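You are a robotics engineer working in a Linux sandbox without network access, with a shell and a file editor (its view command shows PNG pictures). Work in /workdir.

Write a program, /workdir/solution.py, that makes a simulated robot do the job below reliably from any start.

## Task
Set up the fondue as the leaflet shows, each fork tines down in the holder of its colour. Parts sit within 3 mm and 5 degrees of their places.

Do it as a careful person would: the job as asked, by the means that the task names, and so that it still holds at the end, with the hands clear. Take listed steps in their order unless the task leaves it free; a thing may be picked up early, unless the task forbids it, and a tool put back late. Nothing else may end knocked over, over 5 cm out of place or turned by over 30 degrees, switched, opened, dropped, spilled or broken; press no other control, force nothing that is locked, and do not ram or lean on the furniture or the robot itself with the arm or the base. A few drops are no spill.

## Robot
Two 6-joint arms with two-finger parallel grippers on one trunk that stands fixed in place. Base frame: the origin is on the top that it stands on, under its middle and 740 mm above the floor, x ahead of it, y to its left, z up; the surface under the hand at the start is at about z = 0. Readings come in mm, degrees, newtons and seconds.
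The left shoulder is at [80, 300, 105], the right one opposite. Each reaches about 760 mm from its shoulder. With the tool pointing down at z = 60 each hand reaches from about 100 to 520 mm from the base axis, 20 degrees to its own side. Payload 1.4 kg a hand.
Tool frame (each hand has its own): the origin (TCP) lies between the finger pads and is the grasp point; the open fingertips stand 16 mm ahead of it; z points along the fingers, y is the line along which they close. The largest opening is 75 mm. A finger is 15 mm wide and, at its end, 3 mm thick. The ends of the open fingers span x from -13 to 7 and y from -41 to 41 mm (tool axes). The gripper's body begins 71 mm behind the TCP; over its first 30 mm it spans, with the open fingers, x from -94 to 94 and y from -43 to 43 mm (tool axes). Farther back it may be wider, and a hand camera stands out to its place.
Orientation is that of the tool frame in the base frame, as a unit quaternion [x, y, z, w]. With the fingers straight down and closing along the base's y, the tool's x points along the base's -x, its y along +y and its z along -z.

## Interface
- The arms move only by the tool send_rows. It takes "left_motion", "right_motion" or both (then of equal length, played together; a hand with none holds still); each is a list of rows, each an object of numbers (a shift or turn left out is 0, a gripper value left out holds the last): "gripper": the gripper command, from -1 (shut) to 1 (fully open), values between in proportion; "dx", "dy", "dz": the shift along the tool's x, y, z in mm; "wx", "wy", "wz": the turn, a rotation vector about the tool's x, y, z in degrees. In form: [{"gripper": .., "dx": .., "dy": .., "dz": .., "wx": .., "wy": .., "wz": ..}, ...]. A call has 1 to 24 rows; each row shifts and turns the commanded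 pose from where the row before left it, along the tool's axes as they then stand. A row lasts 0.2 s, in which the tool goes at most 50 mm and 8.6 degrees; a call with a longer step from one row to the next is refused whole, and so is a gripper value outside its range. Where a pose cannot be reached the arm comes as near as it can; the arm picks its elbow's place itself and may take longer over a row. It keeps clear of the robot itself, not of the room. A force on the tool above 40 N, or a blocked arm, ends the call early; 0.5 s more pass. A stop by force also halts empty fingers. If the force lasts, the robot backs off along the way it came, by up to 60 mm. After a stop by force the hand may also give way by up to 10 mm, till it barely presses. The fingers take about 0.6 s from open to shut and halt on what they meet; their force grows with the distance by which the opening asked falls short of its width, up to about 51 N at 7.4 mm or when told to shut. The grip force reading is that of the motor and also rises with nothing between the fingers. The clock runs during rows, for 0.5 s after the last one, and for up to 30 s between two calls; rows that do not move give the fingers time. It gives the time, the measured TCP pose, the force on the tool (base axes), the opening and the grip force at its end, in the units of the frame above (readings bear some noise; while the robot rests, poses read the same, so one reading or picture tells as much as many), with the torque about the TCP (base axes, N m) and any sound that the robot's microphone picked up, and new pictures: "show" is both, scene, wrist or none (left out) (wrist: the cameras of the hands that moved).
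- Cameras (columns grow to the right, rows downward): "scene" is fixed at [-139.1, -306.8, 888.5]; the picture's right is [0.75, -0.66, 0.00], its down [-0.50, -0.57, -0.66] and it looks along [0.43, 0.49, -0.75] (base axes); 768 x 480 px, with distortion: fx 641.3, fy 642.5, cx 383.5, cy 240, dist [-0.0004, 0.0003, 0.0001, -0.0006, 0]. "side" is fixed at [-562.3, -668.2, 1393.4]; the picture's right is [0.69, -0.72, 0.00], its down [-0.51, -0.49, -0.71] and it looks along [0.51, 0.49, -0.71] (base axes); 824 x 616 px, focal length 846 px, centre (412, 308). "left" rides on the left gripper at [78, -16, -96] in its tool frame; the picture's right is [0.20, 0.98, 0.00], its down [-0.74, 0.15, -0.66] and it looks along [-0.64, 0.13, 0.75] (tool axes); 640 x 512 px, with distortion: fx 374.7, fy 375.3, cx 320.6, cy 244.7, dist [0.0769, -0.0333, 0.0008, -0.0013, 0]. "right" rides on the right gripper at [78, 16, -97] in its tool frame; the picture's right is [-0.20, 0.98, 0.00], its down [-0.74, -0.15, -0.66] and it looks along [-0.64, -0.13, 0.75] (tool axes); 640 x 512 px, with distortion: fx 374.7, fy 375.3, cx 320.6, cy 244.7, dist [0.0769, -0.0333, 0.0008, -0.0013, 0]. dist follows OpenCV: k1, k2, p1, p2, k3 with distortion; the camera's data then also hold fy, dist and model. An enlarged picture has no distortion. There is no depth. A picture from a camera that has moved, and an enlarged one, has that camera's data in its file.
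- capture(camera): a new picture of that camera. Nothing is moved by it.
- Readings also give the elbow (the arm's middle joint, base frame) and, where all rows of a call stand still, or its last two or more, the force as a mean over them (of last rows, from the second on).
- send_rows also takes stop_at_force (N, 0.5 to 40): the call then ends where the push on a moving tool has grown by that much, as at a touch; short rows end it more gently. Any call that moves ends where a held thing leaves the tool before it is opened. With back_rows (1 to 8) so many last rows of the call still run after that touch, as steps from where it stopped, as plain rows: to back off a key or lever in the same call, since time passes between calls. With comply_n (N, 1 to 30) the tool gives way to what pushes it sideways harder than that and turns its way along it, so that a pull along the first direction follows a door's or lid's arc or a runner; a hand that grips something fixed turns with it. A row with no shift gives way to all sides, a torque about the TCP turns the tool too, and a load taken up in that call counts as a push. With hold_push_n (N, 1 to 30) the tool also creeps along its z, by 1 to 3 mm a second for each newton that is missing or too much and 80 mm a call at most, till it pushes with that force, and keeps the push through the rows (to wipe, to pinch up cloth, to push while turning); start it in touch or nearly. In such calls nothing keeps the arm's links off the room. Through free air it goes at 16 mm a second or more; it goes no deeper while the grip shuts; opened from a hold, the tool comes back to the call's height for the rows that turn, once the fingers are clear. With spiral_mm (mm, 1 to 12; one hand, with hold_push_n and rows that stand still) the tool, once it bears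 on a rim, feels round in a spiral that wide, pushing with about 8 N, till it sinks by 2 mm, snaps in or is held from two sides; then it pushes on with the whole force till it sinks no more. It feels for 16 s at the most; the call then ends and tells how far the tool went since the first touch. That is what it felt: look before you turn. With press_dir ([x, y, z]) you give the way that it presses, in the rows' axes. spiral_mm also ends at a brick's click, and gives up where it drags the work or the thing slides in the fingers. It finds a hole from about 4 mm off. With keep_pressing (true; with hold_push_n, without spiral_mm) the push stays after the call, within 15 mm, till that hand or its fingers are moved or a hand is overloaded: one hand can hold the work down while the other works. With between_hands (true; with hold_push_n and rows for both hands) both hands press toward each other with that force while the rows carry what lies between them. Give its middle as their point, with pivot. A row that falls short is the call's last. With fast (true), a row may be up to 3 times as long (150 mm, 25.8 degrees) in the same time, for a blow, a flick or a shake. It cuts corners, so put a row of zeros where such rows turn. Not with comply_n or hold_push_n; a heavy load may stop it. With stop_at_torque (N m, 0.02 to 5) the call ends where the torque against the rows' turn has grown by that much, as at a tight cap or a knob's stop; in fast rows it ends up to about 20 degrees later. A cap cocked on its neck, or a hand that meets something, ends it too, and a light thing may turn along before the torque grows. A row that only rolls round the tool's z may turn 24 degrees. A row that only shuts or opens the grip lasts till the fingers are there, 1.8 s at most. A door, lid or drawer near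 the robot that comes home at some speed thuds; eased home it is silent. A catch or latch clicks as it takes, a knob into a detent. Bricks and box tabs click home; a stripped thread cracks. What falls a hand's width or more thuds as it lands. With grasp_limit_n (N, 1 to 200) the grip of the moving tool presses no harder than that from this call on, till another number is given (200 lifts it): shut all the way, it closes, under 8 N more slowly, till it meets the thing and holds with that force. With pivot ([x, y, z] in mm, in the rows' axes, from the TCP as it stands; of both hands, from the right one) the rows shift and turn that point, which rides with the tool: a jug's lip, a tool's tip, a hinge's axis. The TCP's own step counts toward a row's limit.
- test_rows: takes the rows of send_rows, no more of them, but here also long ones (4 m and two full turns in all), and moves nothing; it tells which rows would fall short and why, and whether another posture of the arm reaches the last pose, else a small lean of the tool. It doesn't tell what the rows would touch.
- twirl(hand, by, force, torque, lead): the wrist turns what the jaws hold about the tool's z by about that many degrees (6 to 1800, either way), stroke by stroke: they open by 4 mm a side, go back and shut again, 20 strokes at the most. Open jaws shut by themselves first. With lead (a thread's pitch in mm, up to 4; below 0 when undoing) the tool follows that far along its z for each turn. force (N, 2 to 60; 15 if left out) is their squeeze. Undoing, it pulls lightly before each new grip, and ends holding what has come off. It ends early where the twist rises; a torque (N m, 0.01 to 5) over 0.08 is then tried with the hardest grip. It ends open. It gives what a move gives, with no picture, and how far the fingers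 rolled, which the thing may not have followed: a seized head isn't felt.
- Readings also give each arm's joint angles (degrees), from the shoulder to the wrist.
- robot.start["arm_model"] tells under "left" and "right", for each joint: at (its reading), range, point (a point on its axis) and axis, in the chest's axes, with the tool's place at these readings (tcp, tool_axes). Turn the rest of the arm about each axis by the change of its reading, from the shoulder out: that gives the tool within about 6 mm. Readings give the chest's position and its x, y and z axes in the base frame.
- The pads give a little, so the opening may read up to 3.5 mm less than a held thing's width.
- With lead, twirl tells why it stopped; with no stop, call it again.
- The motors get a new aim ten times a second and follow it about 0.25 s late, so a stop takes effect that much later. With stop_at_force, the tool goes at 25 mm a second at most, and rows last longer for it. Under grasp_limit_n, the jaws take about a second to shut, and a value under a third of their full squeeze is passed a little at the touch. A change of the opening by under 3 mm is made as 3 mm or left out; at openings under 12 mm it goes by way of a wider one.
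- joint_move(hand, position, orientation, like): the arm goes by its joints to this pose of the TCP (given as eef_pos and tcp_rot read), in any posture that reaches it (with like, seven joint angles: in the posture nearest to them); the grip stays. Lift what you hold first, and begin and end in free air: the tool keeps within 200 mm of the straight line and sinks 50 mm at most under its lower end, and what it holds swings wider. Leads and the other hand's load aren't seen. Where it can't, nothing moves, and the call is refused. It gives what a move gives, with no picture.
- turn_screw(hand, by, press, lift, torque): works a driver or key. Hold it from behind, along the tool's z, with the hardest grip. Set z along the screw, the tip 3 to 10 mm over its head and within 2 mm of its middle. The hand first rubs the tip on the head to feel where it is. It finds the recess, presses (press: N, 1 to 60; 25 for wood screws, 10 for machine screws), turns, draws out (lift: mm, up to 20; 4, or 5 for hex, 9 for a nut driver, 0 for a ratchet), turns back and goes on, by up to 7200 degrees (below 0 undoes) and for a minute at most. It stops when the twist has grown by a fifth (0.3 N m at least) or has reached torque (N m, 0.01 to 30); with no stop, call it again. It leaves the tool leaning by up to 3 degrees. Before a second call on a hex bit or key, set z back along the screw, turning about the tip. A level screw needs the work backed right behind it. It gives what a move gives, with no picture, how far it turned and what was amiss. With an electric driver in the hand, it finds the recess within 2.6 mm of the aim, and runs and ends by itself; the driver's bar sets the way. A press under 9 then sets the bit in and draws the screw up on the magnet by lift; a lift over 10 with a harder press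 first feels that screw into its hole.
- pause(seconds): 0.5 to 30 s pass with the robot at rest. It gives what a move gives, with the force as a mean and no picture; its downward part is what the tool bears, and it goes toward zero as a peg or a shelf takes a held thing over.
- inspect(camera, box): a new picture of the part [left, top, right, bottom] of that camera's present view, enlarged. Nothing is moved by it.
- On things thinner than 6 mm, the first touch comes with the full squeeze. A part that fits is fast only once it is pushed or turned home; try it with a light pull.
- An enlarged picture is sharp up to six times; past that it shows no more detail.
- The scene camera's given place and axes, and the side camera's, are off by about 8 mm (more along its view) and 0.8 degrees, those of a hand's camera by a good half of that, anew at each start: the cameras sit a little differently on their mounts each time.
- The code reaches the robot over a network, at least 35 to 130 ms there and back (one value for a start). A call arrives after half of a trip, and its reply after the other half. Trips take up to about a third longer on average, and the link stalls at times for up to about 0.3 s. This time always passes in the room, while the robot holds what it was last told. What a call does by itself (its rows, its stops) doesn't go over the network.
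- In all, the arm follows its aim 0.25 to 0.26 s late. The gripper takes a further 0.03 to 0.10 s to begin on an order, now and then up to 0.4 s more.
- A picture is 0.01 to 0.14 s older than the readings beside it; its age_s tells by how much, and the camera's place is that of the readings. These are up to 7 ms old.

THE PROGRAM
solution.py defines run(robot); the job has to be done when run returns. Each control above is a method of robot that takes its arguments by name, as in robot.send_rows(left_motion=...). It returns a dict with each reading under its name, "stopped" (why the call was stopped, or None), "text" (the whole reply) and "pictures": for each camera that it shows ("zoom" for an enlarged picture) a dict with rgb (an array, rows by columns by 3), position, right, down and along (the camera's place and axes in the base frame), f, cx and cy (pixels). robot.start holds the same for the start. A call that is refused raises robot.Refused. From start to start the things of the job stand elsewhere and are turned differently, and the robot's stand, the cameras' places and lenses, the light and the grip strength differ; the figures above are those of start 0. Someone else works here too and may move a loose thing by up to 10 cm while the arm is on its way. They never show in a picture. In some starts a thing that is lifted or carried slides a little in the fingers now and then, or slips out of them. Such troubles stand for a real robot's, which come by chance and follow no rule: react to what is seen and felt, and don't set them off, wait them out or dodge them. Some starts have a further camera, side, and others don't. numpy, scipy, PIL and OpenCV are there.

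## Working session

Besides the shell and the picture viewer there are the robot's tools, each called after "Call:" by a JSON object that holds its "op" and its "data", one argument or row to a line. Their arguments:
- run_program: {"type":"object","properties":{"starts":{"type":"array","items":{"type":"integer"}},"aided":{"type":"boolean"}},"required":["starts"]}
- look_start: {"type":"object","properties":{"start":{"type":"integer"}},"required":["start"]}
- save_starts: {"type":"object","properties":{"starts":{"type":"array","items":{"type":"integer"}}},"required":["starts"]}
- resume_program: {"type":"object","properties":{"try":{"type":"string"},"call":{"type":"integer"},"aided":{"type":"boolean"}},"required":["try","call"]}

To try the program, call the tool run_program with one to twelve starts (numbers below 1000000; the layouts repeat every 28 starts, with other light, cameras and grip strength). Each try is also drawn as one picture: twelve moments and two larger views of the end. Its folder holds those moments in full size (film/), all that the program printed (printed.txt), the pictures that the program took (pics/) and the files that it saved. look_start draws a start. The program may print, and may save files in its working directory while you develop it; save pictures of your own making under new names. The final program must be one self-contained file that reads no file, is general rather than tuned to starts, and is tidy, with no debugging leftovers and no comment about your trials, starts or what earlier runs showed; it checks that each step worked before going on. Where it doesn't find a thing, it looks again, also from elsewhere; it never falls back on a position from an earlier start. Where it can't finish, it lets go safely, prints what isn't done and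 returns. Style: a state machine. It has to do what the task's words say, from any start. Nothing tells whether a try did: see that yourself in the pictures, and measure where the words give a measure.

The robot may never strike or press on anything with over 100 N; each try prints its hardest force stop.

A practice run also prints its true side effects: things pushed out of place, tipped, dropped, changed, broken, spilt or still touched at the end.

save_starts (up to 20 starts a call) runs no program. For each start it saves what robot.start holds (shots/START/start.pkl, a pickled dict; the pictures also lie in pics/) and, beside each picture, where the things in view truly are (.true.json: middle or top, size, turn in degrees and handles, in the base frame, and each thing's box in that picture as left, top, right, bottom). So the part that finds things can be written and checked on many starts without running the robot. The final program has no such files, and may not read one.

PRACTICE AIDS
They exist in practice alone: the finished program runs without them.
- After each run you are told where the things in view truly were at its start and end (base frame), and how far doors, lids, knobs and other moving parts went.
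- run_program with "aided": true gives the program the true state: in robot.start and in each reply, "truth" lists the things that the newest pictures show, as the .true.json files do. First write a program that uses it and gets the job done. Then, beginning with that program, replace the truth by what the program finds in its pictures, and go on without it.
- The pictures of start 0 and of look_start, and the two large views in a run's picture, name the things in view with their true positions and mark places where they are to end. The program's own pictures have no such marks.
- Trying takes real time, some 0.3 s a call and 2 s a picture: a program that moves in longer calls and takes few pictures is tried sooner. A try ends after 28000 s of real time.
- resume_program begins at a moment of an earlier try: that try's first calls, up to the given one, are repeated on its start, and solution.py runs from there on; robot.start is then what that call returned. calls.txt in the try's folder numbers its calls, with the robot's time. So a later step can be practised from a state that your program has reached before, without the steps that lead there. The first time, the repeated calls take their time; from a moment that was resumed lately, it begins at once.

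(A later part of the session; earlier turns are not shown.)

```bash
cd /workdir/dev && cat src/a_geom.py src/b_shapes.py src/c_belief.py
```

```text
import collections
import functools
import itertools

import cv2
import numpy as np
from scipy import ndimage
from scipy.spatial import ConvexHull, KDTree
from scipy.spatial.transform import Rotation

RAD = np.pi / 180
UP = np.array([0.0, 0.0, 1.0])


# ---------------------------------------------------------------- poses (4x4 matrices or stacks of them; mm, degrees)

def pose(R=np.eye(3), p=(0, 0, 0)):
    T = np.zeros((*np.broadcast_shapes(np.shape(R)[:-2], np.shape(p)[:-1]), 4, 4))
    T[..., :3, :3], T[..., :3, 3], T[..., 3, 3] = R, p, 1
    return T


def at(x, y, z):
    return pose(p=np.stack(np.broadcast_arrays(x, y, z), -1))


def up(height):
    return at(0, 0, height)


def about(axis, angle):
    angle, i, j = np.asarray(angle) * RAD, (axis + 1) % 3, (axis + 2) % 3
    T = np.zeros((*angle.shape, 4, 4))
    T[..., axis, axis] = T[..., 3, 3] = 1
    T[..., i, i] = T[..., j, j] = np.cos(angle)
    T[..., j, i], T[..., i, j] = np.sin(angle), -np.sin(angle)
    return T


def rx(angle):
    return about(0, angle)


def ry(angle):
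    return about(1, angle)


def rz(angle):
    return about(2, angle)


def turn(vector):
    return cv2.Rodrigues(np.asarray(vector, float) * RAD)[0]


def turn_of(R):
    return Rotation.from_matrix(R).as_rotvec() / RAD


def inv(T):
    R = np.swapaxes(T[..., :3, :3], -1, -2)
    return pose(R, -(R @ T[..., :3, 3:])[..., 0])


def tidy(T):
    u, _, v = np.linalg.svd(T[:3, :3])
    return pose(u @ v, T[:3, 3])


def carry(T, points):
    return np.asarray(points) @ np.swapaxes(T[..., :3, :3], -1, -2) + (T[..., None, :3, 3] if T.ndim > 2 else T[:3, 3])


def change(A, B):
    """Shift and turn (about A's origin, in the outer axes) that take pose A to pose B."""
    return np.r_[B[:3, 3] - A[:3, 3], turn_of(B[:3, :3] @ A[:3, :3].T)]


def changed(T, step):
    return pose(turn(step[3:]) @ T[:3, :3], T[:3, 3] + step[:3])


def apart(A, B, reach):
    """How far points within reach of the origin may move from pose A to pose B."""
    step = change(A, B)
    return norm(step[:3]) + reach * norm(step[3:]) * RAD


def lever(arm):
    """Takes a small shift and turn about one point to the same about a point that lies arm further."""
    M = np.eye(6)
    M[:3, 3:] = np.cross(np.eye(3), arm).T * RAD
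    return M


def both(R):
    """Turns the axes of a shift and turn."""
    return np.kron(np.eye(2), R[:3, :3])


def norm(v):
    return np.linalg.norm(v, axis=-1)


def unit(v):
    return v / np.maximum(norm(v), 1e-9)[..., None]


def angle_between(a, b):
    return np.arccos(np.clip((unit(a) * unit(b)).sum(-1), -1, 1)) / RAD


def bearing(v):
    return np.arctan2(v[..., 1], v[..., 0]) / RAD


def wrap(angle, period=360):
    return (angle + period / 2) % period - period / 2


def polar(radius, angle, z=0.0):
    return np.stack(np.broadcast_arrays(radius * np.cos(angle * RAD), radius * np.sin(angle * RAD), z), -1)


def grid(*axes):
    """All combinations of the axes' values, as one array for each axis."""
    return [values.ravel() for values in np.meshgrid(*axes, indexing="ij")]


# ---------------------------------------------------------------- shapes

def box(low, high, T=np.eye(4)):
    return carry(T, list(itertools.product(*zip(low, high))))


class Shape:
    """A thing's solids (upright tubes and convex hulls), the edges that a camera sees on it, and its colours."""

    def __init__(self, tubes=(), hulls=(), rings=(), walls=(), lines=(), marks=()):
        self.tubes = np.array(tubes, float).reshape(-1, 6)      # x, y, inner r, outer r, low z, high z
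        self.hulls = [np.array(h, float) for h in hulls]
        self.planes = [np.unique(ConvexHull(h).equations.round(5), axis=0) for h in self.hulls]
        self.rings = list(rings)                                # x, y, r, z
        self.walls = list(walls)                                # x, y, low r, low z, high r, high z
        self.lines = [np.array(ends, float) for ends in lines]
        self.marks = [(colour, np.array(points, float).reshape(-1, 3)) for colour, points in marks]
        bounds = self.hulls + [box((x - r, y - r, a), (x + r, y + r, b)) for x, y, _, r, a, b in self.tubes]
        self.low, self.high = np.vstack(bounds).min(0), np.vstack(bounds).max(0)
        self.middle, self.radius = (self.low + self.high) / 2, norm(self.high - self.low) / 2

    def edges(self, eye, spacing):
        """Points and tangents on the edges as seen from eye, in the shape's own frame."""
        points, tangents, lines = [], [], list(self.lines)
        for x, y, r, z in self.rings:
            angles = np.linspace(0, 360, max(8, int(2 * np.pi * r / spacing)), endpoint=False)
            points.append(polar(r, angles, z) + (x, y, 0))
            tangents.append(polar(1, angles + 90))
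        for x, y, r0, z0, r1, z1 in self.walls:
            away, level_r = eye[:2] - (x, y), r0 + (r1 - r0) * (eye[2] - z0) / (z1 - z0)
            if norm(away) > 1.1 * abs(level_r):
                for sign in (1, -1):
                    angle = bearing(away) + sign * np.arccos(level_r / norm(away)) / RAD
                    lines.append((polar(r0, angle, z0) + (x, y, 0), polar(r1, angle, z1) + (x, y, 0)))
        for a, b in lines:
            count = max(2, int(norm(b - a) / spacing))
            points.append(a + np.outer((np.arange(count) + 0.5) / count, b - a))
            tangents.append(np.tile(unit(b - a), (count, 1)))
        return np.vstack(points), np.vstack(tangents)

    def skin(self, spacing, growth=0.0):
        """Points all over the solids, so far apart at the origin and by growth more for each mm from it."""
        dense = list(self.hulls)
        for x, y, inner, outer, low, high in self.tubes:
            r, z, angle = grid([outer, inner], np.r_[low, high, low:high:spacing / 2], np.arange(0, 360, 4.0))
            dense.append(polar(r, angle, z) + (x, y, 0))
        a, b = grid(np.linspace(0, 1, 17), np.linspace(0, 1, 17))
        shares = np.c_[a, b, 1 - a - b][a + b <= 1]
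        shares = shares[np.argsort(shares.min(1), kind="stable")]
        dense += [(shares @ h[ConvexHull(h).simplices]).swapaxes(0, 1).reshape(-1, 3) for h in self.hulls]
        dense, kept = np.vstack(dense), []
        while len(dense):
            kept.append(dense[0])
            dense = dense[norm(dense - dense[0]) > spacing + growth * norm(dense[0])]
        return np.array(kept)

    def surface(self):
        return self.skin(min(9, self.radius / 7) if self.radius < 100 else 16)

    def hides(self, points, eye, grow):
        """Which points the solids, grown by so much, hide from eye."""
        ray = eye - points
        ray[np.abs(ray) < 1e-6] = 1e-6
        hidden = np.zeros(len(points), bool)
        if len(self.tubes):
            x, y, inner, outer, low, high = self.tubes.T[:, :, None]
            px, py = points[:, 0] - x, points[:, 1] - y
            a = ray[:, 0] ** 2 + ray[:, 1] ** 2
            b, c = px * ray[:, 0] + py * ray[:, 1], px ** 2 + py ** 2
            root = np.sqrt(np.maximum(b * b - a * (c - (outer + grow) ** 2), 0))
            ends = (low - grow - points[:, 2]) / ray[:, 2], (high + grow - points[:, 2]) / ray[:, 2]
            t0 = np.maximum(np.maximum((-b - root) / a, np.minimum(*ends)), 0)
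            t1 = np.minimum(np.minimum((-b + root) / a, np.maximum(*ends)), 1)
            widest = np.maximum(a * t0 * t0 + 2 * b * t0, a * t1 * t1 + 2 * b * t1) + c
            hidden |= ((t1 > t0) & (widest > np.maximum(inner - grow, 0) ** 2)).any(0)
        for planes in self.planes:
            slope = ray @ planes[:, :3].T
            t = (grow - points @ planes[:, :3].T - planes[:, 3]) / np.where(slope == 0, 1e-9, slope)
            hidden |= np.where(slope < 0, t, 0).max(1).clip(0) < np.where(slope >= 0, t, 1).min(1).clip(None, 1)
        return hidden

    def distance(self, points, within=45):
        """Distance of each point from the solids (below zero inside), up to within."""
        result = np.full(points.shape[:-1], float(within))
        near = ((points > self.low - within) & (points < self.high + within)).all(-1)
        points, nearest = points[near], result[near]
        for x, y, inner, outer, low, high in self.tubes:
            r = np.hypot(points[:, 0] - x, points[:, 1] - y)
            across = np.maximum(r - outer, inner - r) if inner else r - outer
            along = np.maximum(points[:, 2] - high, low - points[:, 2])
            nearest = np.minimum(nearest, np.hypot(across.clip(0), along.clip(0)) + np.maximum(across, along).clip(None, 0))
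        for planes in self.planes:
            nearest = np.minimum(nearest, (planes[:, :3] @ points.T + planes[:, 3:]).max(0))
        result[near] = nearest
        return result
# ---------------------------------------------------------------- the parts of the set (z = 0 is what each stands on)

def chain(points):
    return list(zip(points, points[1:]))


def outline(x, y, z, T=np.eye(4)):
    return chain(carry(T, [(-x, -y, z), (x, -y, z), (x, y, z), (-x, y, z), (-x, -y, z)]))


def wall(x, y, r, low, high):
    return x, y, r, low, r, high


def circle(r, z, count=12, start=0.0):
    return polar(r, start + np.arange(count) * 360 / count, z)


COLOURS = ("blue", "yellow", "green", "white")
SLATE_TOP, SOCKET_TOP, HOLDER_FLOOR, HOLDER_TOP = 14.0, 25.4, 14.5, 67.7
SEAT = -25.0
LEG_ANGLES = (90, 210, 330)
LEGS = circle(56, 0, 3, LEG_ANGLES[0])[:, :2]
SOCKETS = LEGS + (SEAT, 0)
HOLDERS = [(82.0, y) for y in (-57.0, -19.0, 19.0, 57.0)]

SLATE = Shape(
    tubes=[(SEAT, 0, 29.5, 32.5, SLATE_TOP, 18.8), *[(x, y, 0, 8.4, SLATE_TOP, SOCKET_TOP) for x, y in SOCKETS],
           *[(x, y, 0, r, z, HOLDER_TOP) for x, y in HOLDERS for r, z in ((8.9, SLATE_TOP), (10.3, 56.7))]],
    hulls=[box((-104.5, -79.5, 0.7), (104.5, 79.5, 12.8))],
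    rings=[(SEAT, 0, 30, 19.2), (SEAT, 0, 29, SLATE_TOP), (SEAT, 0, 32.8, SLATE_TOP),
           *[(x, y, 8.7, z) for x, y in SOCKETS for z in (SLATE_TOP, SOCKET_TOP)],
           *[(x, y, 10.4, z) for x, y in HOLDERS for z in (56.4, HOLDER_TOP)]],
    walls=[*[wall(x, y, 8.7, SLATE_TOP, SOCKET_TOP) for x, y in SOCKETS],
           *[wall(x, y, *sizes) for x, y in HOLDERS for sizes in ((8.9, SLATE_TOP, 56), (10.4, 57, HOLDER_TOP))]],
    lines=outline(104.85, 79.85, 12.8) + outline(104.85, 79.85, 0.5),
    marks=[("dark", np.column_stack(grid([-95, -45, -5, 45], [-70, -15, 15, 70], [SLATE_TOP]))),
           ("brass", np.vstack([circle(6.5, SOCKET_TOP, 4) + (x, y, 0) for x, y in SOCKETS])),
           ("painted", np.vstack([circle(8, HOLDER_TOP, 4) + (x, y, 0) for x, y in HOLDERS]))])

BURNER = Shape(
    tubes=[(0, 0, 0, 27.7, 1, 22), (0, 0, 0, 24.5, 22, 31), (0, 0, 0, 23.5, 31, 32)],
    rings=[(0, 0, 27.7, 0.9), (0, 0, 28, 21.9), (0, 0, 24.5, 24), (0, 0, 24.5, 31), (0, 0, 23.5, 32), (0, 0, 11.9, 32.1)],
    walls=[wall(0, 0, 28, 2, 22)],
    marks=[("dark", circle(7, 32.1, 6)), ("plain", circle(18, 32.1))])

FLAME_RING = Shape(
    tubes=[(0, 0, 13.6, 27.7, 8, 11), (0, 0, 25, 27.8, 0.3, 9)],
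    rings=[(0, 0, 28, 0), (0, 0, 27.9, 11), (0, 0, 13.5, 11), *[(x, y, 2.5, 11.1) for x, y, _ in circle(21, 0, 8)]],
    walls=[wall(0, 0, 27.9, 0, 9)],
    marks=[("brass", circle(21, 11.1, 8, 22.5)), ("not brass", np.vstack([circle(6, 11.1, 4), circle(38, 11.1)]))])

STAND = Shape(
    tubes=[(0, 0, 36, 61.7, 60, 64), *[(x, y, 0, 3.6, 0.9, 60) for x, y in LEGS]],
    hulls=[box((50.5, -5.5, 64), (59, 5.5, 70.3), rz(a)) for a in LEG_ANGLES],
    rings=[*[(0, 0, r, z) for r in (36, 61.7) for z in (59.9, 64)], *[(x, y, 3.4, 0.8) for x, y in LEGS]],
    walls=[wall(x, y, 3.7, 1, 60) for x, y in LEGS],
    marks=[("dark", circle(46, 64.1))])

POT = Shape(
    tubes=[*[(0, 0, 44.6 + 0.107 * (z + 7), 46.7 + 0.107 * z, max(z, 1), z + 7) for z in range(0, 56, 7)], (0, 0, 0, 45, 1, 4)],
    hulls=[box((-14.4, 51, 42.8), (14.4, 69.2, 47.2), rz(a)) for a in (0, 180)],
    rings=[(0, 0, 53.1, 56), (0, 0, 50.3, 56), (0, 0, 47.2, 2.5)],
    walls=[(0, 0, 47.3, 2, 53, 56)],
    lines=[carry(rz(a) @ up(z), ends) for a in (0, 180) for z in (42.7, 47.3)
           for ends in ([(-12, 69.3, 0), (12, 69.3, 0)], *[[(x, 54, 0), (x, 67, 0)] for x in (-14.5, 14.5)])],
    marks=[("cream", circle(32, 56.1)), ("red", circle(51.7, 56.1)), ("red", np.column_stack(grid([-8, 8], [-62, 62], [48])))])

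GUARD = Shape(
    tubes=[(0, 0, 31.8, 34, 14, 24), (0, 0, 45, 56, 6.9, 8.9), (0, 0, 40, 47, 9, 11.5), (0, 0, 34, 40, 11.5, 14), (0, 0, 47, 49, 0.5, 7)],
    rings=[(0, 0, 56, 6.8), (0, 0, 56, 8.9), (0, 0, 34, 16), (0, 0, 33.9, 24), (0, 0, 31.9, 24), (0, 0, 31.8, 14)],
    walls=[wall(0, 0, 34, 16, 24)],
    marks=[("plain", circle(46, 12.5))])

LID = Shape(
    tubes=[(0, 0, 0, 35.8, 5.6, 8.7), (0, 0, 0, 18, 8, 11.5), (0, 0, 0, 4.8, 11, 20), (0, 0, 0, 10.6, 19.8, 28.2), (0, 0, 0, 30, 0.5, 6)],
    rings=[(0, 0, 35.7, 5.5), (0, 0, 35.9, 8.7), (0, 0, 10.7, 19.8), (0, 0, 10.5, 28.4)],
    walls=[wall(0, 0, 10.7, 19.8, 28), wall(0, 0, 4.8, 13, 19.8)],
    marks=[("red", circle(27, 10)), ("dark", circle(5, 28.5, 4))])


def fork_shape(colour):
    """A fork stands on its tines."""
    return Shape(
        tubes=[(0, 0, 0, 5.8, 98, 155), (0, 0, 0, 1.6, 2, 98)],
        rings=[(0, 0, 5.9, 98.4), (0, 0, 5, 156.3)],
        walls=[wall(0, 0, 6, 99, 154), wall(0, 0, 1.7, 23, 94), (0, 0, 3, 94, 5.7, 98)],
        marks=[(colour, np.column_stack(grid([0], [0], np.linspace(103, 151, 6)))),
               ("not " + colour, np.column_stack(grid([-15, 15], [0], [80, 110, 125, 140, 170])))])


# ---------------------------------------------------------------- the robot

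@functools.cache
def fingers(gap):
    hulls, lines = [], []
    for side in (1, -1):
        def spots(*points):
            return np.array([(x, side * (gap / 2 + y), z) for x, y, z in points])
        hulls += [spots(*[(x, y, 16) for x in (7, -5) for y in (0, 2.5)], (7, 0, -11), (7, 7.3, -11), (-29, 0, -11), (-29, 4, -11)),
                  spots((7, 0, -11), (7, 7.3, -11), (-29, 0, -11), (-29, 4, -11), (-50, 1, -35), (-50, 9, -35),
                        *[(x, y, z) for x in (7, -72) for y, z in ((2, -48), (23.5, -50), (2, -66), (23.5, -66))])]
        lines += [spots((7, 2.58, 15), (7, 6.8, -8.6)), spots((7, 8.1, -13.2), (6.8, 23.6, -50)), spots((6.5, 0.5, 16), (6.5, 2, 16))]
        if gap > 60:
            lines += [spots((-5.8, -0.4, 14), (-41.4, 1.6, -25)), spots((5, 0, 16), (-3, 0, 16))]
    return Shape(hulls=hulls, lines=lines)


def camera_housing(side):
    return Shape(hulls=[box((55, -16 * side - 24, -135), (104, -16 * side + 24, -80)), box((0, -30, -150), (60, 30, -105))])


PALM = Shape(hulls=[box((-94, -43, -100), (7, 43, -66)), box((-94, -55, -66), (-70, 55, -48))])
LINKS = [Shape([(0, 0, 0, 50, -105, 45)]), Shape([(0, 0, 0, 45, -35, 300)]), Shape([(-50, 0, 0, 48, -35, 70), (-60, 0, 0, 38, 70, 280)]),
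         Shape([(0, 0, 0, 48, -35, 105)]), Shape([(0, 0, 0, 40, -30, 70)])]
MAST = Shape([(0, 0, 0, 50, 0, 80), (0, 0, 0, 30, 80, 900)])
# ---------------------------------------------------------------- what is believed: a tree of frames and a Kalman filter

class Frame:
    """A pose within a parent frame, with the shape that stands there, if any."""

    def __init__(self, T=np.eye(4), parent=None, shape=None, grow=-0.25):
        self.T, self.parent, self.shape, self.grow = np.array(T), parent, shape, grow
        self.slots = np.zeros(0, int)

    @property
    def world(self):
        return self.T if self.parent is None else self.parent.world @ self.T

    def lineage(self):
        return [self] + (self.parent.lineage() if self.parent else [])

    def slopes(self):
        """How each of the frame's unknowns shifts and turns it, in its parent's axes."""
        return np.eye(6)

    def correct(self, step):
        self.T = changed(self.T, step)


class Belief:
    """The joint covariance of the errors of all frames that are not known exactly."""

    MODEL_ERROR = np.array([0.15, 0.15, 0.15, 0.12, 0.12, 0.12])

    def __init__(self):
        self.frames, self.cov = [], np.zeros((0, 0))

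    def add(self, frame, sigmas):
        frame.slots = len(self.cov) + np.arange(len(sigmas))
        self.frames.append(frame)
        self.cov = np.pad(self.cov, (0, len(sigmas)))
        self.loosen(frame.slots, sigmas)
        return frame

    def loosen(self, slots, doubt, keep=1.0):
        """Keeps this share of the errors in these slots and adds new ones (sigmas or a covariance)."""
        self.cov[slots] *= np.reshape(keep, (-1, 1))
        self.cov[:, slots] *= keep
        self.cov[np.ix_(slots, slots)] += doubt if np.ndim(doubt) == 2 else np.diag(np.square(doubt))

    def link(self, thing, base):
        """How the unknowns shift and turn a thing against a base frame, in the room's axes."""
        H, origin = np.zeros((6, len(self.cov))), thing.world[:3, 3]
        for sign, end in ((1, thing), (-1, base)):
            for frame in end.lineage() if end else []:
                if len(frame.slots):
                    axes = both(frame.parent.world) if frame.parent else np.eye(6)
                    H[:, frame.slots] += sign * lever(origin - frame.world[:3, 3]) @ axes @ frame.slopes()
        return H

    def doubt(self, thing, base=None):
        H = self.link(thing, base)
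        return H @ self.cov @ H.T

    def hand_over(self, thing, parent):
        """Makes a thing ride on another frame."""
        back = inv(parent.world) if parent else np.eye(4)
        H = both(back) @ self.link(thing, parent)
        self.cov[thing.slots] = H @ self.cov
        self.cov[:, thing.slots] = self.cov @ H.T
        thing.T, thing.parent = back @ thing.world, parent

    def measure(self, H, information, pull):
        gain = self.cov @ H.T @ np.linalg.inv(np.eye(6) + information @ H @ self.cov @ H.T)
        self.cov = self.cov - gain @ information @ H @ self.cov
        self.cov = (self.cov + self.cov.T) / 2
        step = gain @ pull
        for frame in self.frames:
            frame.correct(step[frame.slots])

    def learn(self, fit):
        size = np.repeat([norm(fit.step[:3]), norm(fit.step[3:])], 3)
        damping = np.linalg.inv(np.eye(6) + fit.information @ np.diag(self.MODEL_ERROR ** 2 + (0.03 * size) ** 2))
        self.measure(self.link(fit.thing, fit.view), damping @ fit.information, damping @ (fit.information + fit.firmness) @ fit.step)

    def level(self, thing, base, height):
        """Takes it as given that a thing stands upright at this height."""
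        information = np.diag([0, 0, 10, 25, 25, 0])
        T = thing.world
        self.measure(self.link(thing, base), information, information @ np.r_[0, 0, height - T[2, 3], np.cross(T[:3, 2], UP) / RAD])
```

```bash
cd /workdir/dev && cat src/d_see.py src/e_find.py src/g_things.py
```

```text
# ---------------------------------------------------------------- pictures, and fitting shapes to their edges

def camera_pose(picture):
    return tidy(pose(np.c_[picture["right"], picture["down"], picture["along"]], picture["position"]))


def in_sight(points, eye, things):
    """Which points none of these things hides from eye."""
    seen = np.ones(len(points), bool)
    for thing in things:
        T = thing.world
        rays, middle = points[seen] - eye, carry(T, thing.shape.middle) - eye
        share = np.clip(rays @ middle / (rays * rays).sum(1), 0, 1)
        passing = norm(rays * share[:, None] - middle) < thing.shape.radius + 5
        if passing.any():
            passing[passing] = thing.shape.hides(carry(inv(T), rays[passing] + eye), carry(inv(T), eye), thing.grow)
            seen[seen] = ~passing
    return seen


class View(Frame):
    """A picture, taken by a camera's frame among the robot's parts that block its sight."""

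    def __init__(self, picture, camera, blockers):
        super().__init__(parent=camera)
        eye = self.world[:3, 3]
        self.blockers = [b for b in blockers if b.shape.distance(carry(inv(b.world), [eye]))[0] > 5]
        self.rgb = picture["rgb"]
        self.f = np.array([picture["f"], picture.get("fy", picture["f"])])
        self.centre = np.array([picture["cx"], picture["cy"]])
        self.dist = picture.get("dist", np.zeros(5))
        self.size = np.array(self.rgb.shape[1::-1])
        self.levels = [cv2.GaussianBlur(np.sqrt(self.rgb.astype(np.float32) + 4) * 16, (0, 0), 0.7)]
        for _ in range(3):
            self.levels.append(cv2.pyrDown(self.levels[-1]))

    def project(self, points):
        """Pixels and depths of points in the room."""
        local = carry(inv(self.world), points)
        depth = local[..., 2]
        a, b = (np.clip(local[..., i] / np.maximum(depth, 1), -1.2, 1.2) for i in (0, 1))
        k1, k2, p1, p2, _ = self.dist
        r = a * a + b * b
        gain = 1 + k1 * r + k2 * r * r
        bent = np.stack([a * gain + 2 * p1 * a * b + p2 * (r + 2 * a * a), b * gain + 2 * p2 * a * b + p1 * (r + 2 * b * b)], -1)
        return bent * self.f + self.centre, depth

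    def sees(self, points, things=()):
        """Which points lie in the picture, hidden neither by the robot nor by these things."""
        pixels, depth = self.project(points)
        seen = (depth > 20) & (pixels > 3).all(-1) & (pixels < self.size - 4).all(-1)
        seen[seen] = in_sight(points[seen], self.world[:3, 3], [*self.blockers, *things])
        return seen

    def shows(self, thing, others):
        """The share of a thing's edges that lies in the picture with nothing else before it."""
        points = thing.shape.edges(carry(inv(thing.world), self.world[:3, 3]), 4)[0]
        return self.sees(carry(thing.world, points), others).mean()

    def sample(self, pixels, level=0):
        flat = (pixels.reshape(-1, pixels.shape[-2], 2) / 2 ** level).astype(np.float32)
        values = cv2.remap(self.levels[level], flat, None, cv2.INTER_LINEAR, borderMode=cv2.BORDER_REPLICATE)
        return values.reshape(*pixels.shape[:-1], 3)

    def colours(self, points, things=()):
        """The colours of those of the points that can be seen."""
        points = points[self.sees(points, things)]
        return self.sample(self.project(points)[0][None])[0] if len(points) else np.zeros((0, 3))


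class Trace:
    """The visible edge points of a thing in a view."""

    def __init__(self, view, thing, others, spacing=6):
        T, eye = thing.world, view.world[:3, 3]
        scale = norm(carry(T, thing.shape.middle) - eye) / view.f[0]
        points, tangents = thing.shape.edges(carry(inv(T), eye), max(spacing * scale, 1.0))
        points, tangents = carry(T, points), tangents @ T[:3, :3].T
        keep = view.sees(points, others) & (np.abs((unit(points - eye) * tangents).sum(1)) < 0.985)
        self.view, self.keep, self.points = view, keep, points[keep]
        self.pixels = view.project(self.points)[0]
        self.along = unit(view.project(self.points + 0.1 * tangents[keep])[0] - self.pixels)
        self.normal = self.along[:, ::-1] * (1, -1)
        pull = ((view.project(self.points + 0.1 * np.eye(3)[:, None])[0] - self.pixels) * self.normal).sum(2).T / 0.1
        self.slopes = np.c_[pull, np.cross(self.points - T[:3, 3], pull) * RAD]     # pixels for each mm and degree

    def search(self, reach, count=5):
        """Offsets and strengths of the clearest picture edges within reach across each point."""
        level = int(np.clip(np.ceil(np.log2(reach / 20)), 0, 3))
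        step = 2 ** level
        across = np.arange(-int(reach / step) - 2, int(reach / step) + 3) * step
        along = np.array([-2.5, -1.25, 0, 1.25, 2.5]) * min(step, 2)
        spots = (self.pixels[:, None, None] + along[:, None, None] * self.along[:, None, None]
                 + across[:, None] * self.normal[:, None, None])
        values = self.view.sample(spots, level)
        rise = norm(((values[:, :, 2:] - values[:, :, :-2]) / 2).mean(1))
        sideways = norm(values[:, -1, 1:-1] - values[:, 0, 1:-1]) / (along[-1] - along[0]) * step
        left, mid, right = rise[:, :-2], rise[:, 1:-1], rise[:, 2:]
        peak = (mid > left) & (mid >= right) & (sideways[:, 1:-1] < 0.7 * mid)
        offset = across[2:-2] + step * 0.5 * (right - left) / np.maximum(2 * mid - left - right, 1e-6)
        above = np.maximum(mid - np.clip(2.2 * np.percentile(rise, 25), 1.0, 4.0), 0)
        strength = peak * above / (above + 4)
        best = np.argsort(-strength, 1)[:, :count]
        return np.take_along_axis(offset, best, 1), np.take_along_axis(strength, best, 1), step


class Fit:
    """The step (with a prior covariance, sought over spread) that lays a thing's edges on those in a view."""

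    POINT_SHARE = 0.2       # neighbouring edge points err alike, so each counts for only so much
    STRAY = 0.08            # the weight of the chance that a point has no edge in the picture

    def __init__(self, view, thing, others, prior, spread=None, starts=24):
        self.view, self.thing, self.others = view, thing, others
        self.firmness, self.information = np.linalg.inv(prior + 1e-6 * np.eye(6)), np.zeros((6, 6))
        self.step, self.share, self.count, self.gain = np.zeros(6), 0.0, 0, 0.0
        spread = prior if spread is None else np.linalg.inv(self.firmness + np.diag(np.power(spread, -2.0)))
        for _ in range(6):
            reach = self.improve(spread, starts)
            if reach <= 5:
                break
            spread, starts = spread / 9 + (reach > 12) * self.cov * 8 / 9, max(1, starts // 3)
        if reach:
            self.improve(self.cov, 1)

    @property
    def cov(self):
        return np.linalg.inv(self.firmness + self.information)

    @property
    def placed(self):
        return Frame(changed(self.thing.world, self.step), shape=self.thing.shape)

    def improve(self, spread, starts):
        placed = self.placed
        trace = Trace(self.view, placed, [placed, *self.others])
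        self.count = len(trace.points)
        if self.count < 8:
            self.share = 0.0
            return 0
        J = trace.slopes
        reach = np.clip(2.5 * np.percentile(np.sqrt(((J @ spread) * J).sum(1)), 80), 4, 150)
        offsets, strengths, fine = trace.search(reach)
        steps = np.random.default_rng(0).normal(size=(starts, 6)) @ np.linalg.cholesky(spread + 1e-9 * np.eye(6)).T
        steps[0] = 0
        squares = (J[:, :, None] * J[:, None, :]).reshape(len(J), -1)
        for width in np.r_[np.geomspace(max(reach / 4, fine), 0.8 * fine, 8), [0.8 * fine] * 3]:
            miss = (offsets - (steps @ J.T)[:, :, None]) / width
            match = strengths * np.exp(-0.5 * np.minimum(miss * miss, 60))
            total = match.sum(2) + self.STRAY
            weight = self.POINT_SHARE * match / total[:, :, None] / width ** 2
            information = (weight.sum(2) @ squares).reshape(starts, 6, 6)
            pull = (weight * offsets).sum(2) @ J - self.firmness @ self.step
            steps = np.linalg.solve(information + self.firmness, pull[:, :, None])[:, :, 0]
        moved = steps + self.step
        gain = self.POINT_SHARE * np.log(total / self.STRAY).sum(1) - 0.5 * ((moved @ self.firmness) * moved).sum(1)
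        best = gain.argmax()
        self.step = change(self.thing.world, changed(placed.world, steps[best]))
        self.information, self.gain, self.share = information[best], gain[best], (total[best] > 2 * self.STRAY).mean()
        return reach
# ---------------------------------------------------------------- finding a thing anywhere on the table

# Each colour's ranges of brightness, of red over green and of green over blue, as logarithms against the table's own.
TINTS = {"dark": ((-9, -0.35), (-0.2, 0.22), (-0.2, 0.22)), "plain": ((-9, 9), (-0.2, 0.22), (-0.25, 0.25)),
         "white": ((0.08, 9), (-0.15, 0.15), (-0.15, 0.15)), "cream": ((-0.6, 9), (0, 0.22), (0.02, 0.32)),
         "red": ((-9, 9), (0.25, 9), (-0.15, 0.4)), "brass": ((-9, 9), (0, 0.5), (0.35, 9)),
         "yellow": ((-0.45, 9), (-0.15, 0.35), (0.4, 9)), "green": ((-9, 9), (-9, -0.25), (0.15, 9)),
         "blue": ((-9, 9), (-9, 0), (-9, -0.28)), "table": ((-0.42, 0.22), (-0.1, 0.1), (-0.13, 0.13))}
TABLE_STEP, TABLE_SIZE = 20.0, (34, 62)
TABLE = np.column_stack(grid(*map(np.arange, TABLE_SIZE), [0])) * TABLE_STEP + (40, -440, 0)
CELL = 3.0


def has_colour(values, table, colour):
    if colour == "painted":
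        return np.any([has_colour(values, table, each) for each in COLOURS], 0)
    if colour.startswith("not "):
        return ~has_colour(values, table, colour[4:])
    ratios = (values / table) ** 2
    tint = np.log(np.stack([ratios.mean(-1), ratios[..., 0] / ratios[..., 1], ratios[..., 1] / ratios[..., 2]], -1))
    low, high = np.transpose(TINTS[colour])
    return ((tint > low) & (tint < high)).all(-1)


def colour_match(view, table, thing, others):
    """The share of a thing's visible marks that have their colour, in the group that does worst; the first has to show."""
    groups = [has_colour(view.colours(carry(thing.world, points), others), table, colour) for colour, points in thing.shape.marks]
    return min(group.mean() for group in groups if len(group) >= 3) if len(groups[0]) >= 3 else 0


def likely_poses(view, table, thing, others, count=3):
    """The poses on the table in which a thing best matches a view's colours and the run of its edges."""
    eye = view.world[:3, 3]
    spots = TABLE[view.sees(TABLE) & (norm(TABLE - eye) < 1.9 * view.f[0])]
    if len(spots) < 4:
        return []
    turns = rz(thing.table_turns) @ thing.at_rest
    above = carry(inv(thing.at_rest), 1000 * UP)
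    edges, tangents = thing.shape.edges(above, thing.shape.radius / 7)
    shown = ~thing.shape.hides(edges, above, -0.25) & (np.abs(tangents @ unit(above)) < 0.2)
    edges, tangents = carry(turns, edges[shown]), tangents[shown] @ turns[:, :3, :3].swapaxes(1, 2)
    margin = int(norm(edges[0, :, :2]).max() / CELL) + 6
    xs, ys = (np.arange(low - margin * CELL, high + (margin + 1) * CELL, CELL) for low, high in zip(spots.min(0), spots.max(0)[:2]))
    level = int(np.clip(np.log2(CELL * view.f[0] / np.median(norm(spots - eye))), 0, 2))

    @functools.cache
    def layer(z):
        """The picture laid flat at a height, and where it shows that height."""
        points = np.stack(np.broadcast_arrays(xs[:, None], ys, z), -1)
        few = points[1::3, 1::3]
        seen = view.sees(few.reshape(-1, 3), others).reshape(few.shape[:2]).astype(np.float32)
        return view.sample(view.project(points)[0], level), cv2.resize(seen, (len(ys), len(xs)))

    colours = np.zeros((len(turns), len(xs) - 2 * margin, len(ys) - 2 * margin), np.float32)
    for colour, points in thing.shape.marks:
        points = carry(turns, points)
        values, seen = layer(round(points[0, :, 2].mean()))
        match = cv2.dilate(has_colour(values, table, colour).astype(np.float32), np.ones((3, 3))) * seen + 0.45 * (1 - seen)
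        match /= points.shape[1] * len(thing.shape.marks)
        for total, cells in zip(colours, np.rint(points[..., :2] / CELL).astype(int) + margin):
            for i, j in cells:
                total += match[i:i + total.shape[0], j:j + total.shape[1]]
    kept = np.flatnonzero(colours > 0.66)
    kept = kept[np.argsort(-colours.flat[kept])[:50000]]
    k, i, j = np.unravel_index(kept, colours.shape)
    score = colours.flat[kept]

    heights = 4 * np.rint(edges[0, :, 2] / 4)
    cells = np.rint(edges[..., :2] / CELL).astype(int) + margin
    for z in np.unique(heights) if len(kept) else ():
        values, seen = layer(z)
        slope = cv2.Sobel(values, -1, 0, 1) + 1j * cv2.Sobel(values, -1, 1, 0)
        run = seen * (slope ** 2).sum(2) / ((np.abs(slope) ** 2).sum(2) + 60 ** 2)
        for n in np.flatnonzero(heights == z):
            across = (tangents[:, n, 1] + 1j * tangents[:, n, 0]) ** 2
            score += (run[i + cells[k, n, 0], j + cells[k, n, 1]] * across[k]).real / len(heights)

    poses, found = at(xs[i + margin], ys[j + margin], 0) @ turns[k], []
    while len(score) and score.max() > 1.05 and len(found) < count:
        found.append(poses[score.argmax()])
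        score[(norm(poses[:, :2, 3] - found[-1][:2, 3]) < 15) & (angle_between(poses[:, :3, 0], found[-1][:3, 0]) < 90)] = 0
    return found
# ---------------------------------------------------------------- the things, their seats and the ways to hold them

# A grip is the tool's pose in the thing's frame. The fingers come and go along out, and overlap the thing by depth.
Grip = collections.namedtuple("Grip", "pose out depth width opening cost kind")
ROUND = 15          # the steps in which turns about a thing's own axis are tried
TURNS = np.arange(0, 360, ROUND)


def pinch(floor, tilt, contact=0):
    """The tool over a pinch along y: its fingertips reach down to floor and are centred so far above that."""
    return at(-contact * np.tan((21 - tilt) * RAD), 0, floor + 6 * abs(np.sin(tilt * RAD))) @ ry(180 - tilt) @ at(-1, 0, -16)


def upright_grips(shape, width, opening, floor, contact=0, offset=0, lean=0):
    """Grips from above, across the thing's middle or else on its wall, which lies offset from that and may lean."""
    return [Grip(rz(yaw) @ at(0, side * offset, floor) @ rx(-side * lean) @ pinch(0, tilt, contact), UP,
                 shape.high[2] - floor, width, opening, 0.06 * abs(tilt - 12) * (2 if offset else 1), "top")
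            for tilt in range(-10, 51, 10) for side in ((1, -1) if offset else (1,)) for yaw in TURNS]


def fork_grips():
    """Grips across the foot of a lying fork's handle (whose y points up), and along the handle from its end."""
    across = [Grip(up(104) @ rz(spin) @ rx(-90) @ rz(flip) @ pinch(-4.5, tilt), np.array([0, 1, 0]), 11, 12, 28,
                   0.04 * (abs(tilt) + abs(spin)), "offer" if flip * (tilt - 10) < 0 else "across")
              for flip in (90, -90) for tilt in (-15, 0, 15, 30) for spin in (-20, -10, 0, 10, 20)]
    along = [Grip(rz(yaw) @ pinch(122, tilt), UP, 35, 12, 34, 0.3 * (tilt - 12), "take") for tilt in (12, 16, 20, 26) for yaw in TURNS]
    return across + along


class Thing(Frame):
    """A part of the set. It looks the same again after a turn by period about its own axis."""

    at_rest = on_table = np.eye(4)
    FOUND = np.array([30, 30, 0.3, 0.2, 0.2, 20])       # the doubt about a pose that comes from a search
    FALLEN = np.array([30, 30, 12, 8, 8, 20])

    def __init__(self, name, shape, period, weight=0.0, grips=(), support=None, offset=None, depth=0.0):
        """Its seat lies at offset on its support, and it sinks into that by depth."""
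        super().__init__(shape=shape)
        self.name, self.period, self.weight, self.grips = name, period, weight, grips
        self.support, self.offset, self.depth = support, offset, depth
        self.known, self.missing, self.fallen, self.placed = False, True, False, False
        self.origin = None          # where it was last picked up
        self.table_turns = np.arange(0, period, 4) if period > ROUND else np.zeros(1)

    @property
    def place(self):
        """Where it belongs on the slate."""
        return self.support.place + self.offset if self.support else np.zeros(3)

    def correct(self, step):
        if self.period == ROUND:
            axis = self.T[:3, 2]
            step = np.r_[step[:3], step[3:] - axis * (axis @ step[3:])]
        super().correct(step)


class Fork(Thing):
    at_rest = up(17) @ rx(87) @ up(-120)
    on_table = up(6) @ rx(88) @ up(-120)
    FOUND = np.array([30, 30, 4, 1.5, 1.5, 20])

    def __init__(self, colour, slate):
        super().__init__(colour + " fork", fork_shape(colour), ROUND, 0.2, fork_grips(), slate, None, HOLDER_TOP - HOLDER_FLOOR)
        self.table_turns = np.arange(0, 360, 4)

    def correct(self, step):
        super().correct(step)
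        if self.parent is None:
            self.face(UP)

    def face(self, direction):
        """Turns the frame about the fork's axis till its y is nearest to a direction in the parent's axes."""
        self.T = self.T @ rz(bearing(direction @ self.T[:3, :3]) - 90)


def fondue_set():
    """The slate, the stack in the leaflet's order, and the forks."""
    slate = Thing("slate", SLATE, 360)
    burner = Thing("burner", BURNER, ROUND, 1.5, upright_grips(BURNER, 56, 75, 9), slate, (SEAT, 0, SLATE_TOP), 6)
    ring = Thing("flame ring", FLAME_RING, 45, 0.5, upright_grips(FLAME_RING, 56, 75, 2.5), burner, (0, 0, 23.3), 8)
    stand = Thing("stand", STAND, 120, 2.8, upright_grips(STAND, 26, 46, 52, 10, 49), slate, (SEAT, 0, SLATE_TOP), 12)
    pot = Thing("pot", POT, 180, 4, upright_grips(POT, 5, 26, 36, 19, 49.3, 6.4), stand, (0, 0, 64), 7)
    guard = Thing("splash guard", GUARD, ROUND, 1.3, upright_grips(GUARD, 68, 75, 17), pot, (0, 0, 49.1), 7)
    lid = Thing("lid", LID, ROUND, 0.7, upright_grips(LID, 22, 44, 14), guard, (0, 0, 18.6), 6)
    return slate, [burner, ring, stand, pot, guard, lid], [Fork(colour, slate) for colour in COLOURS]
```

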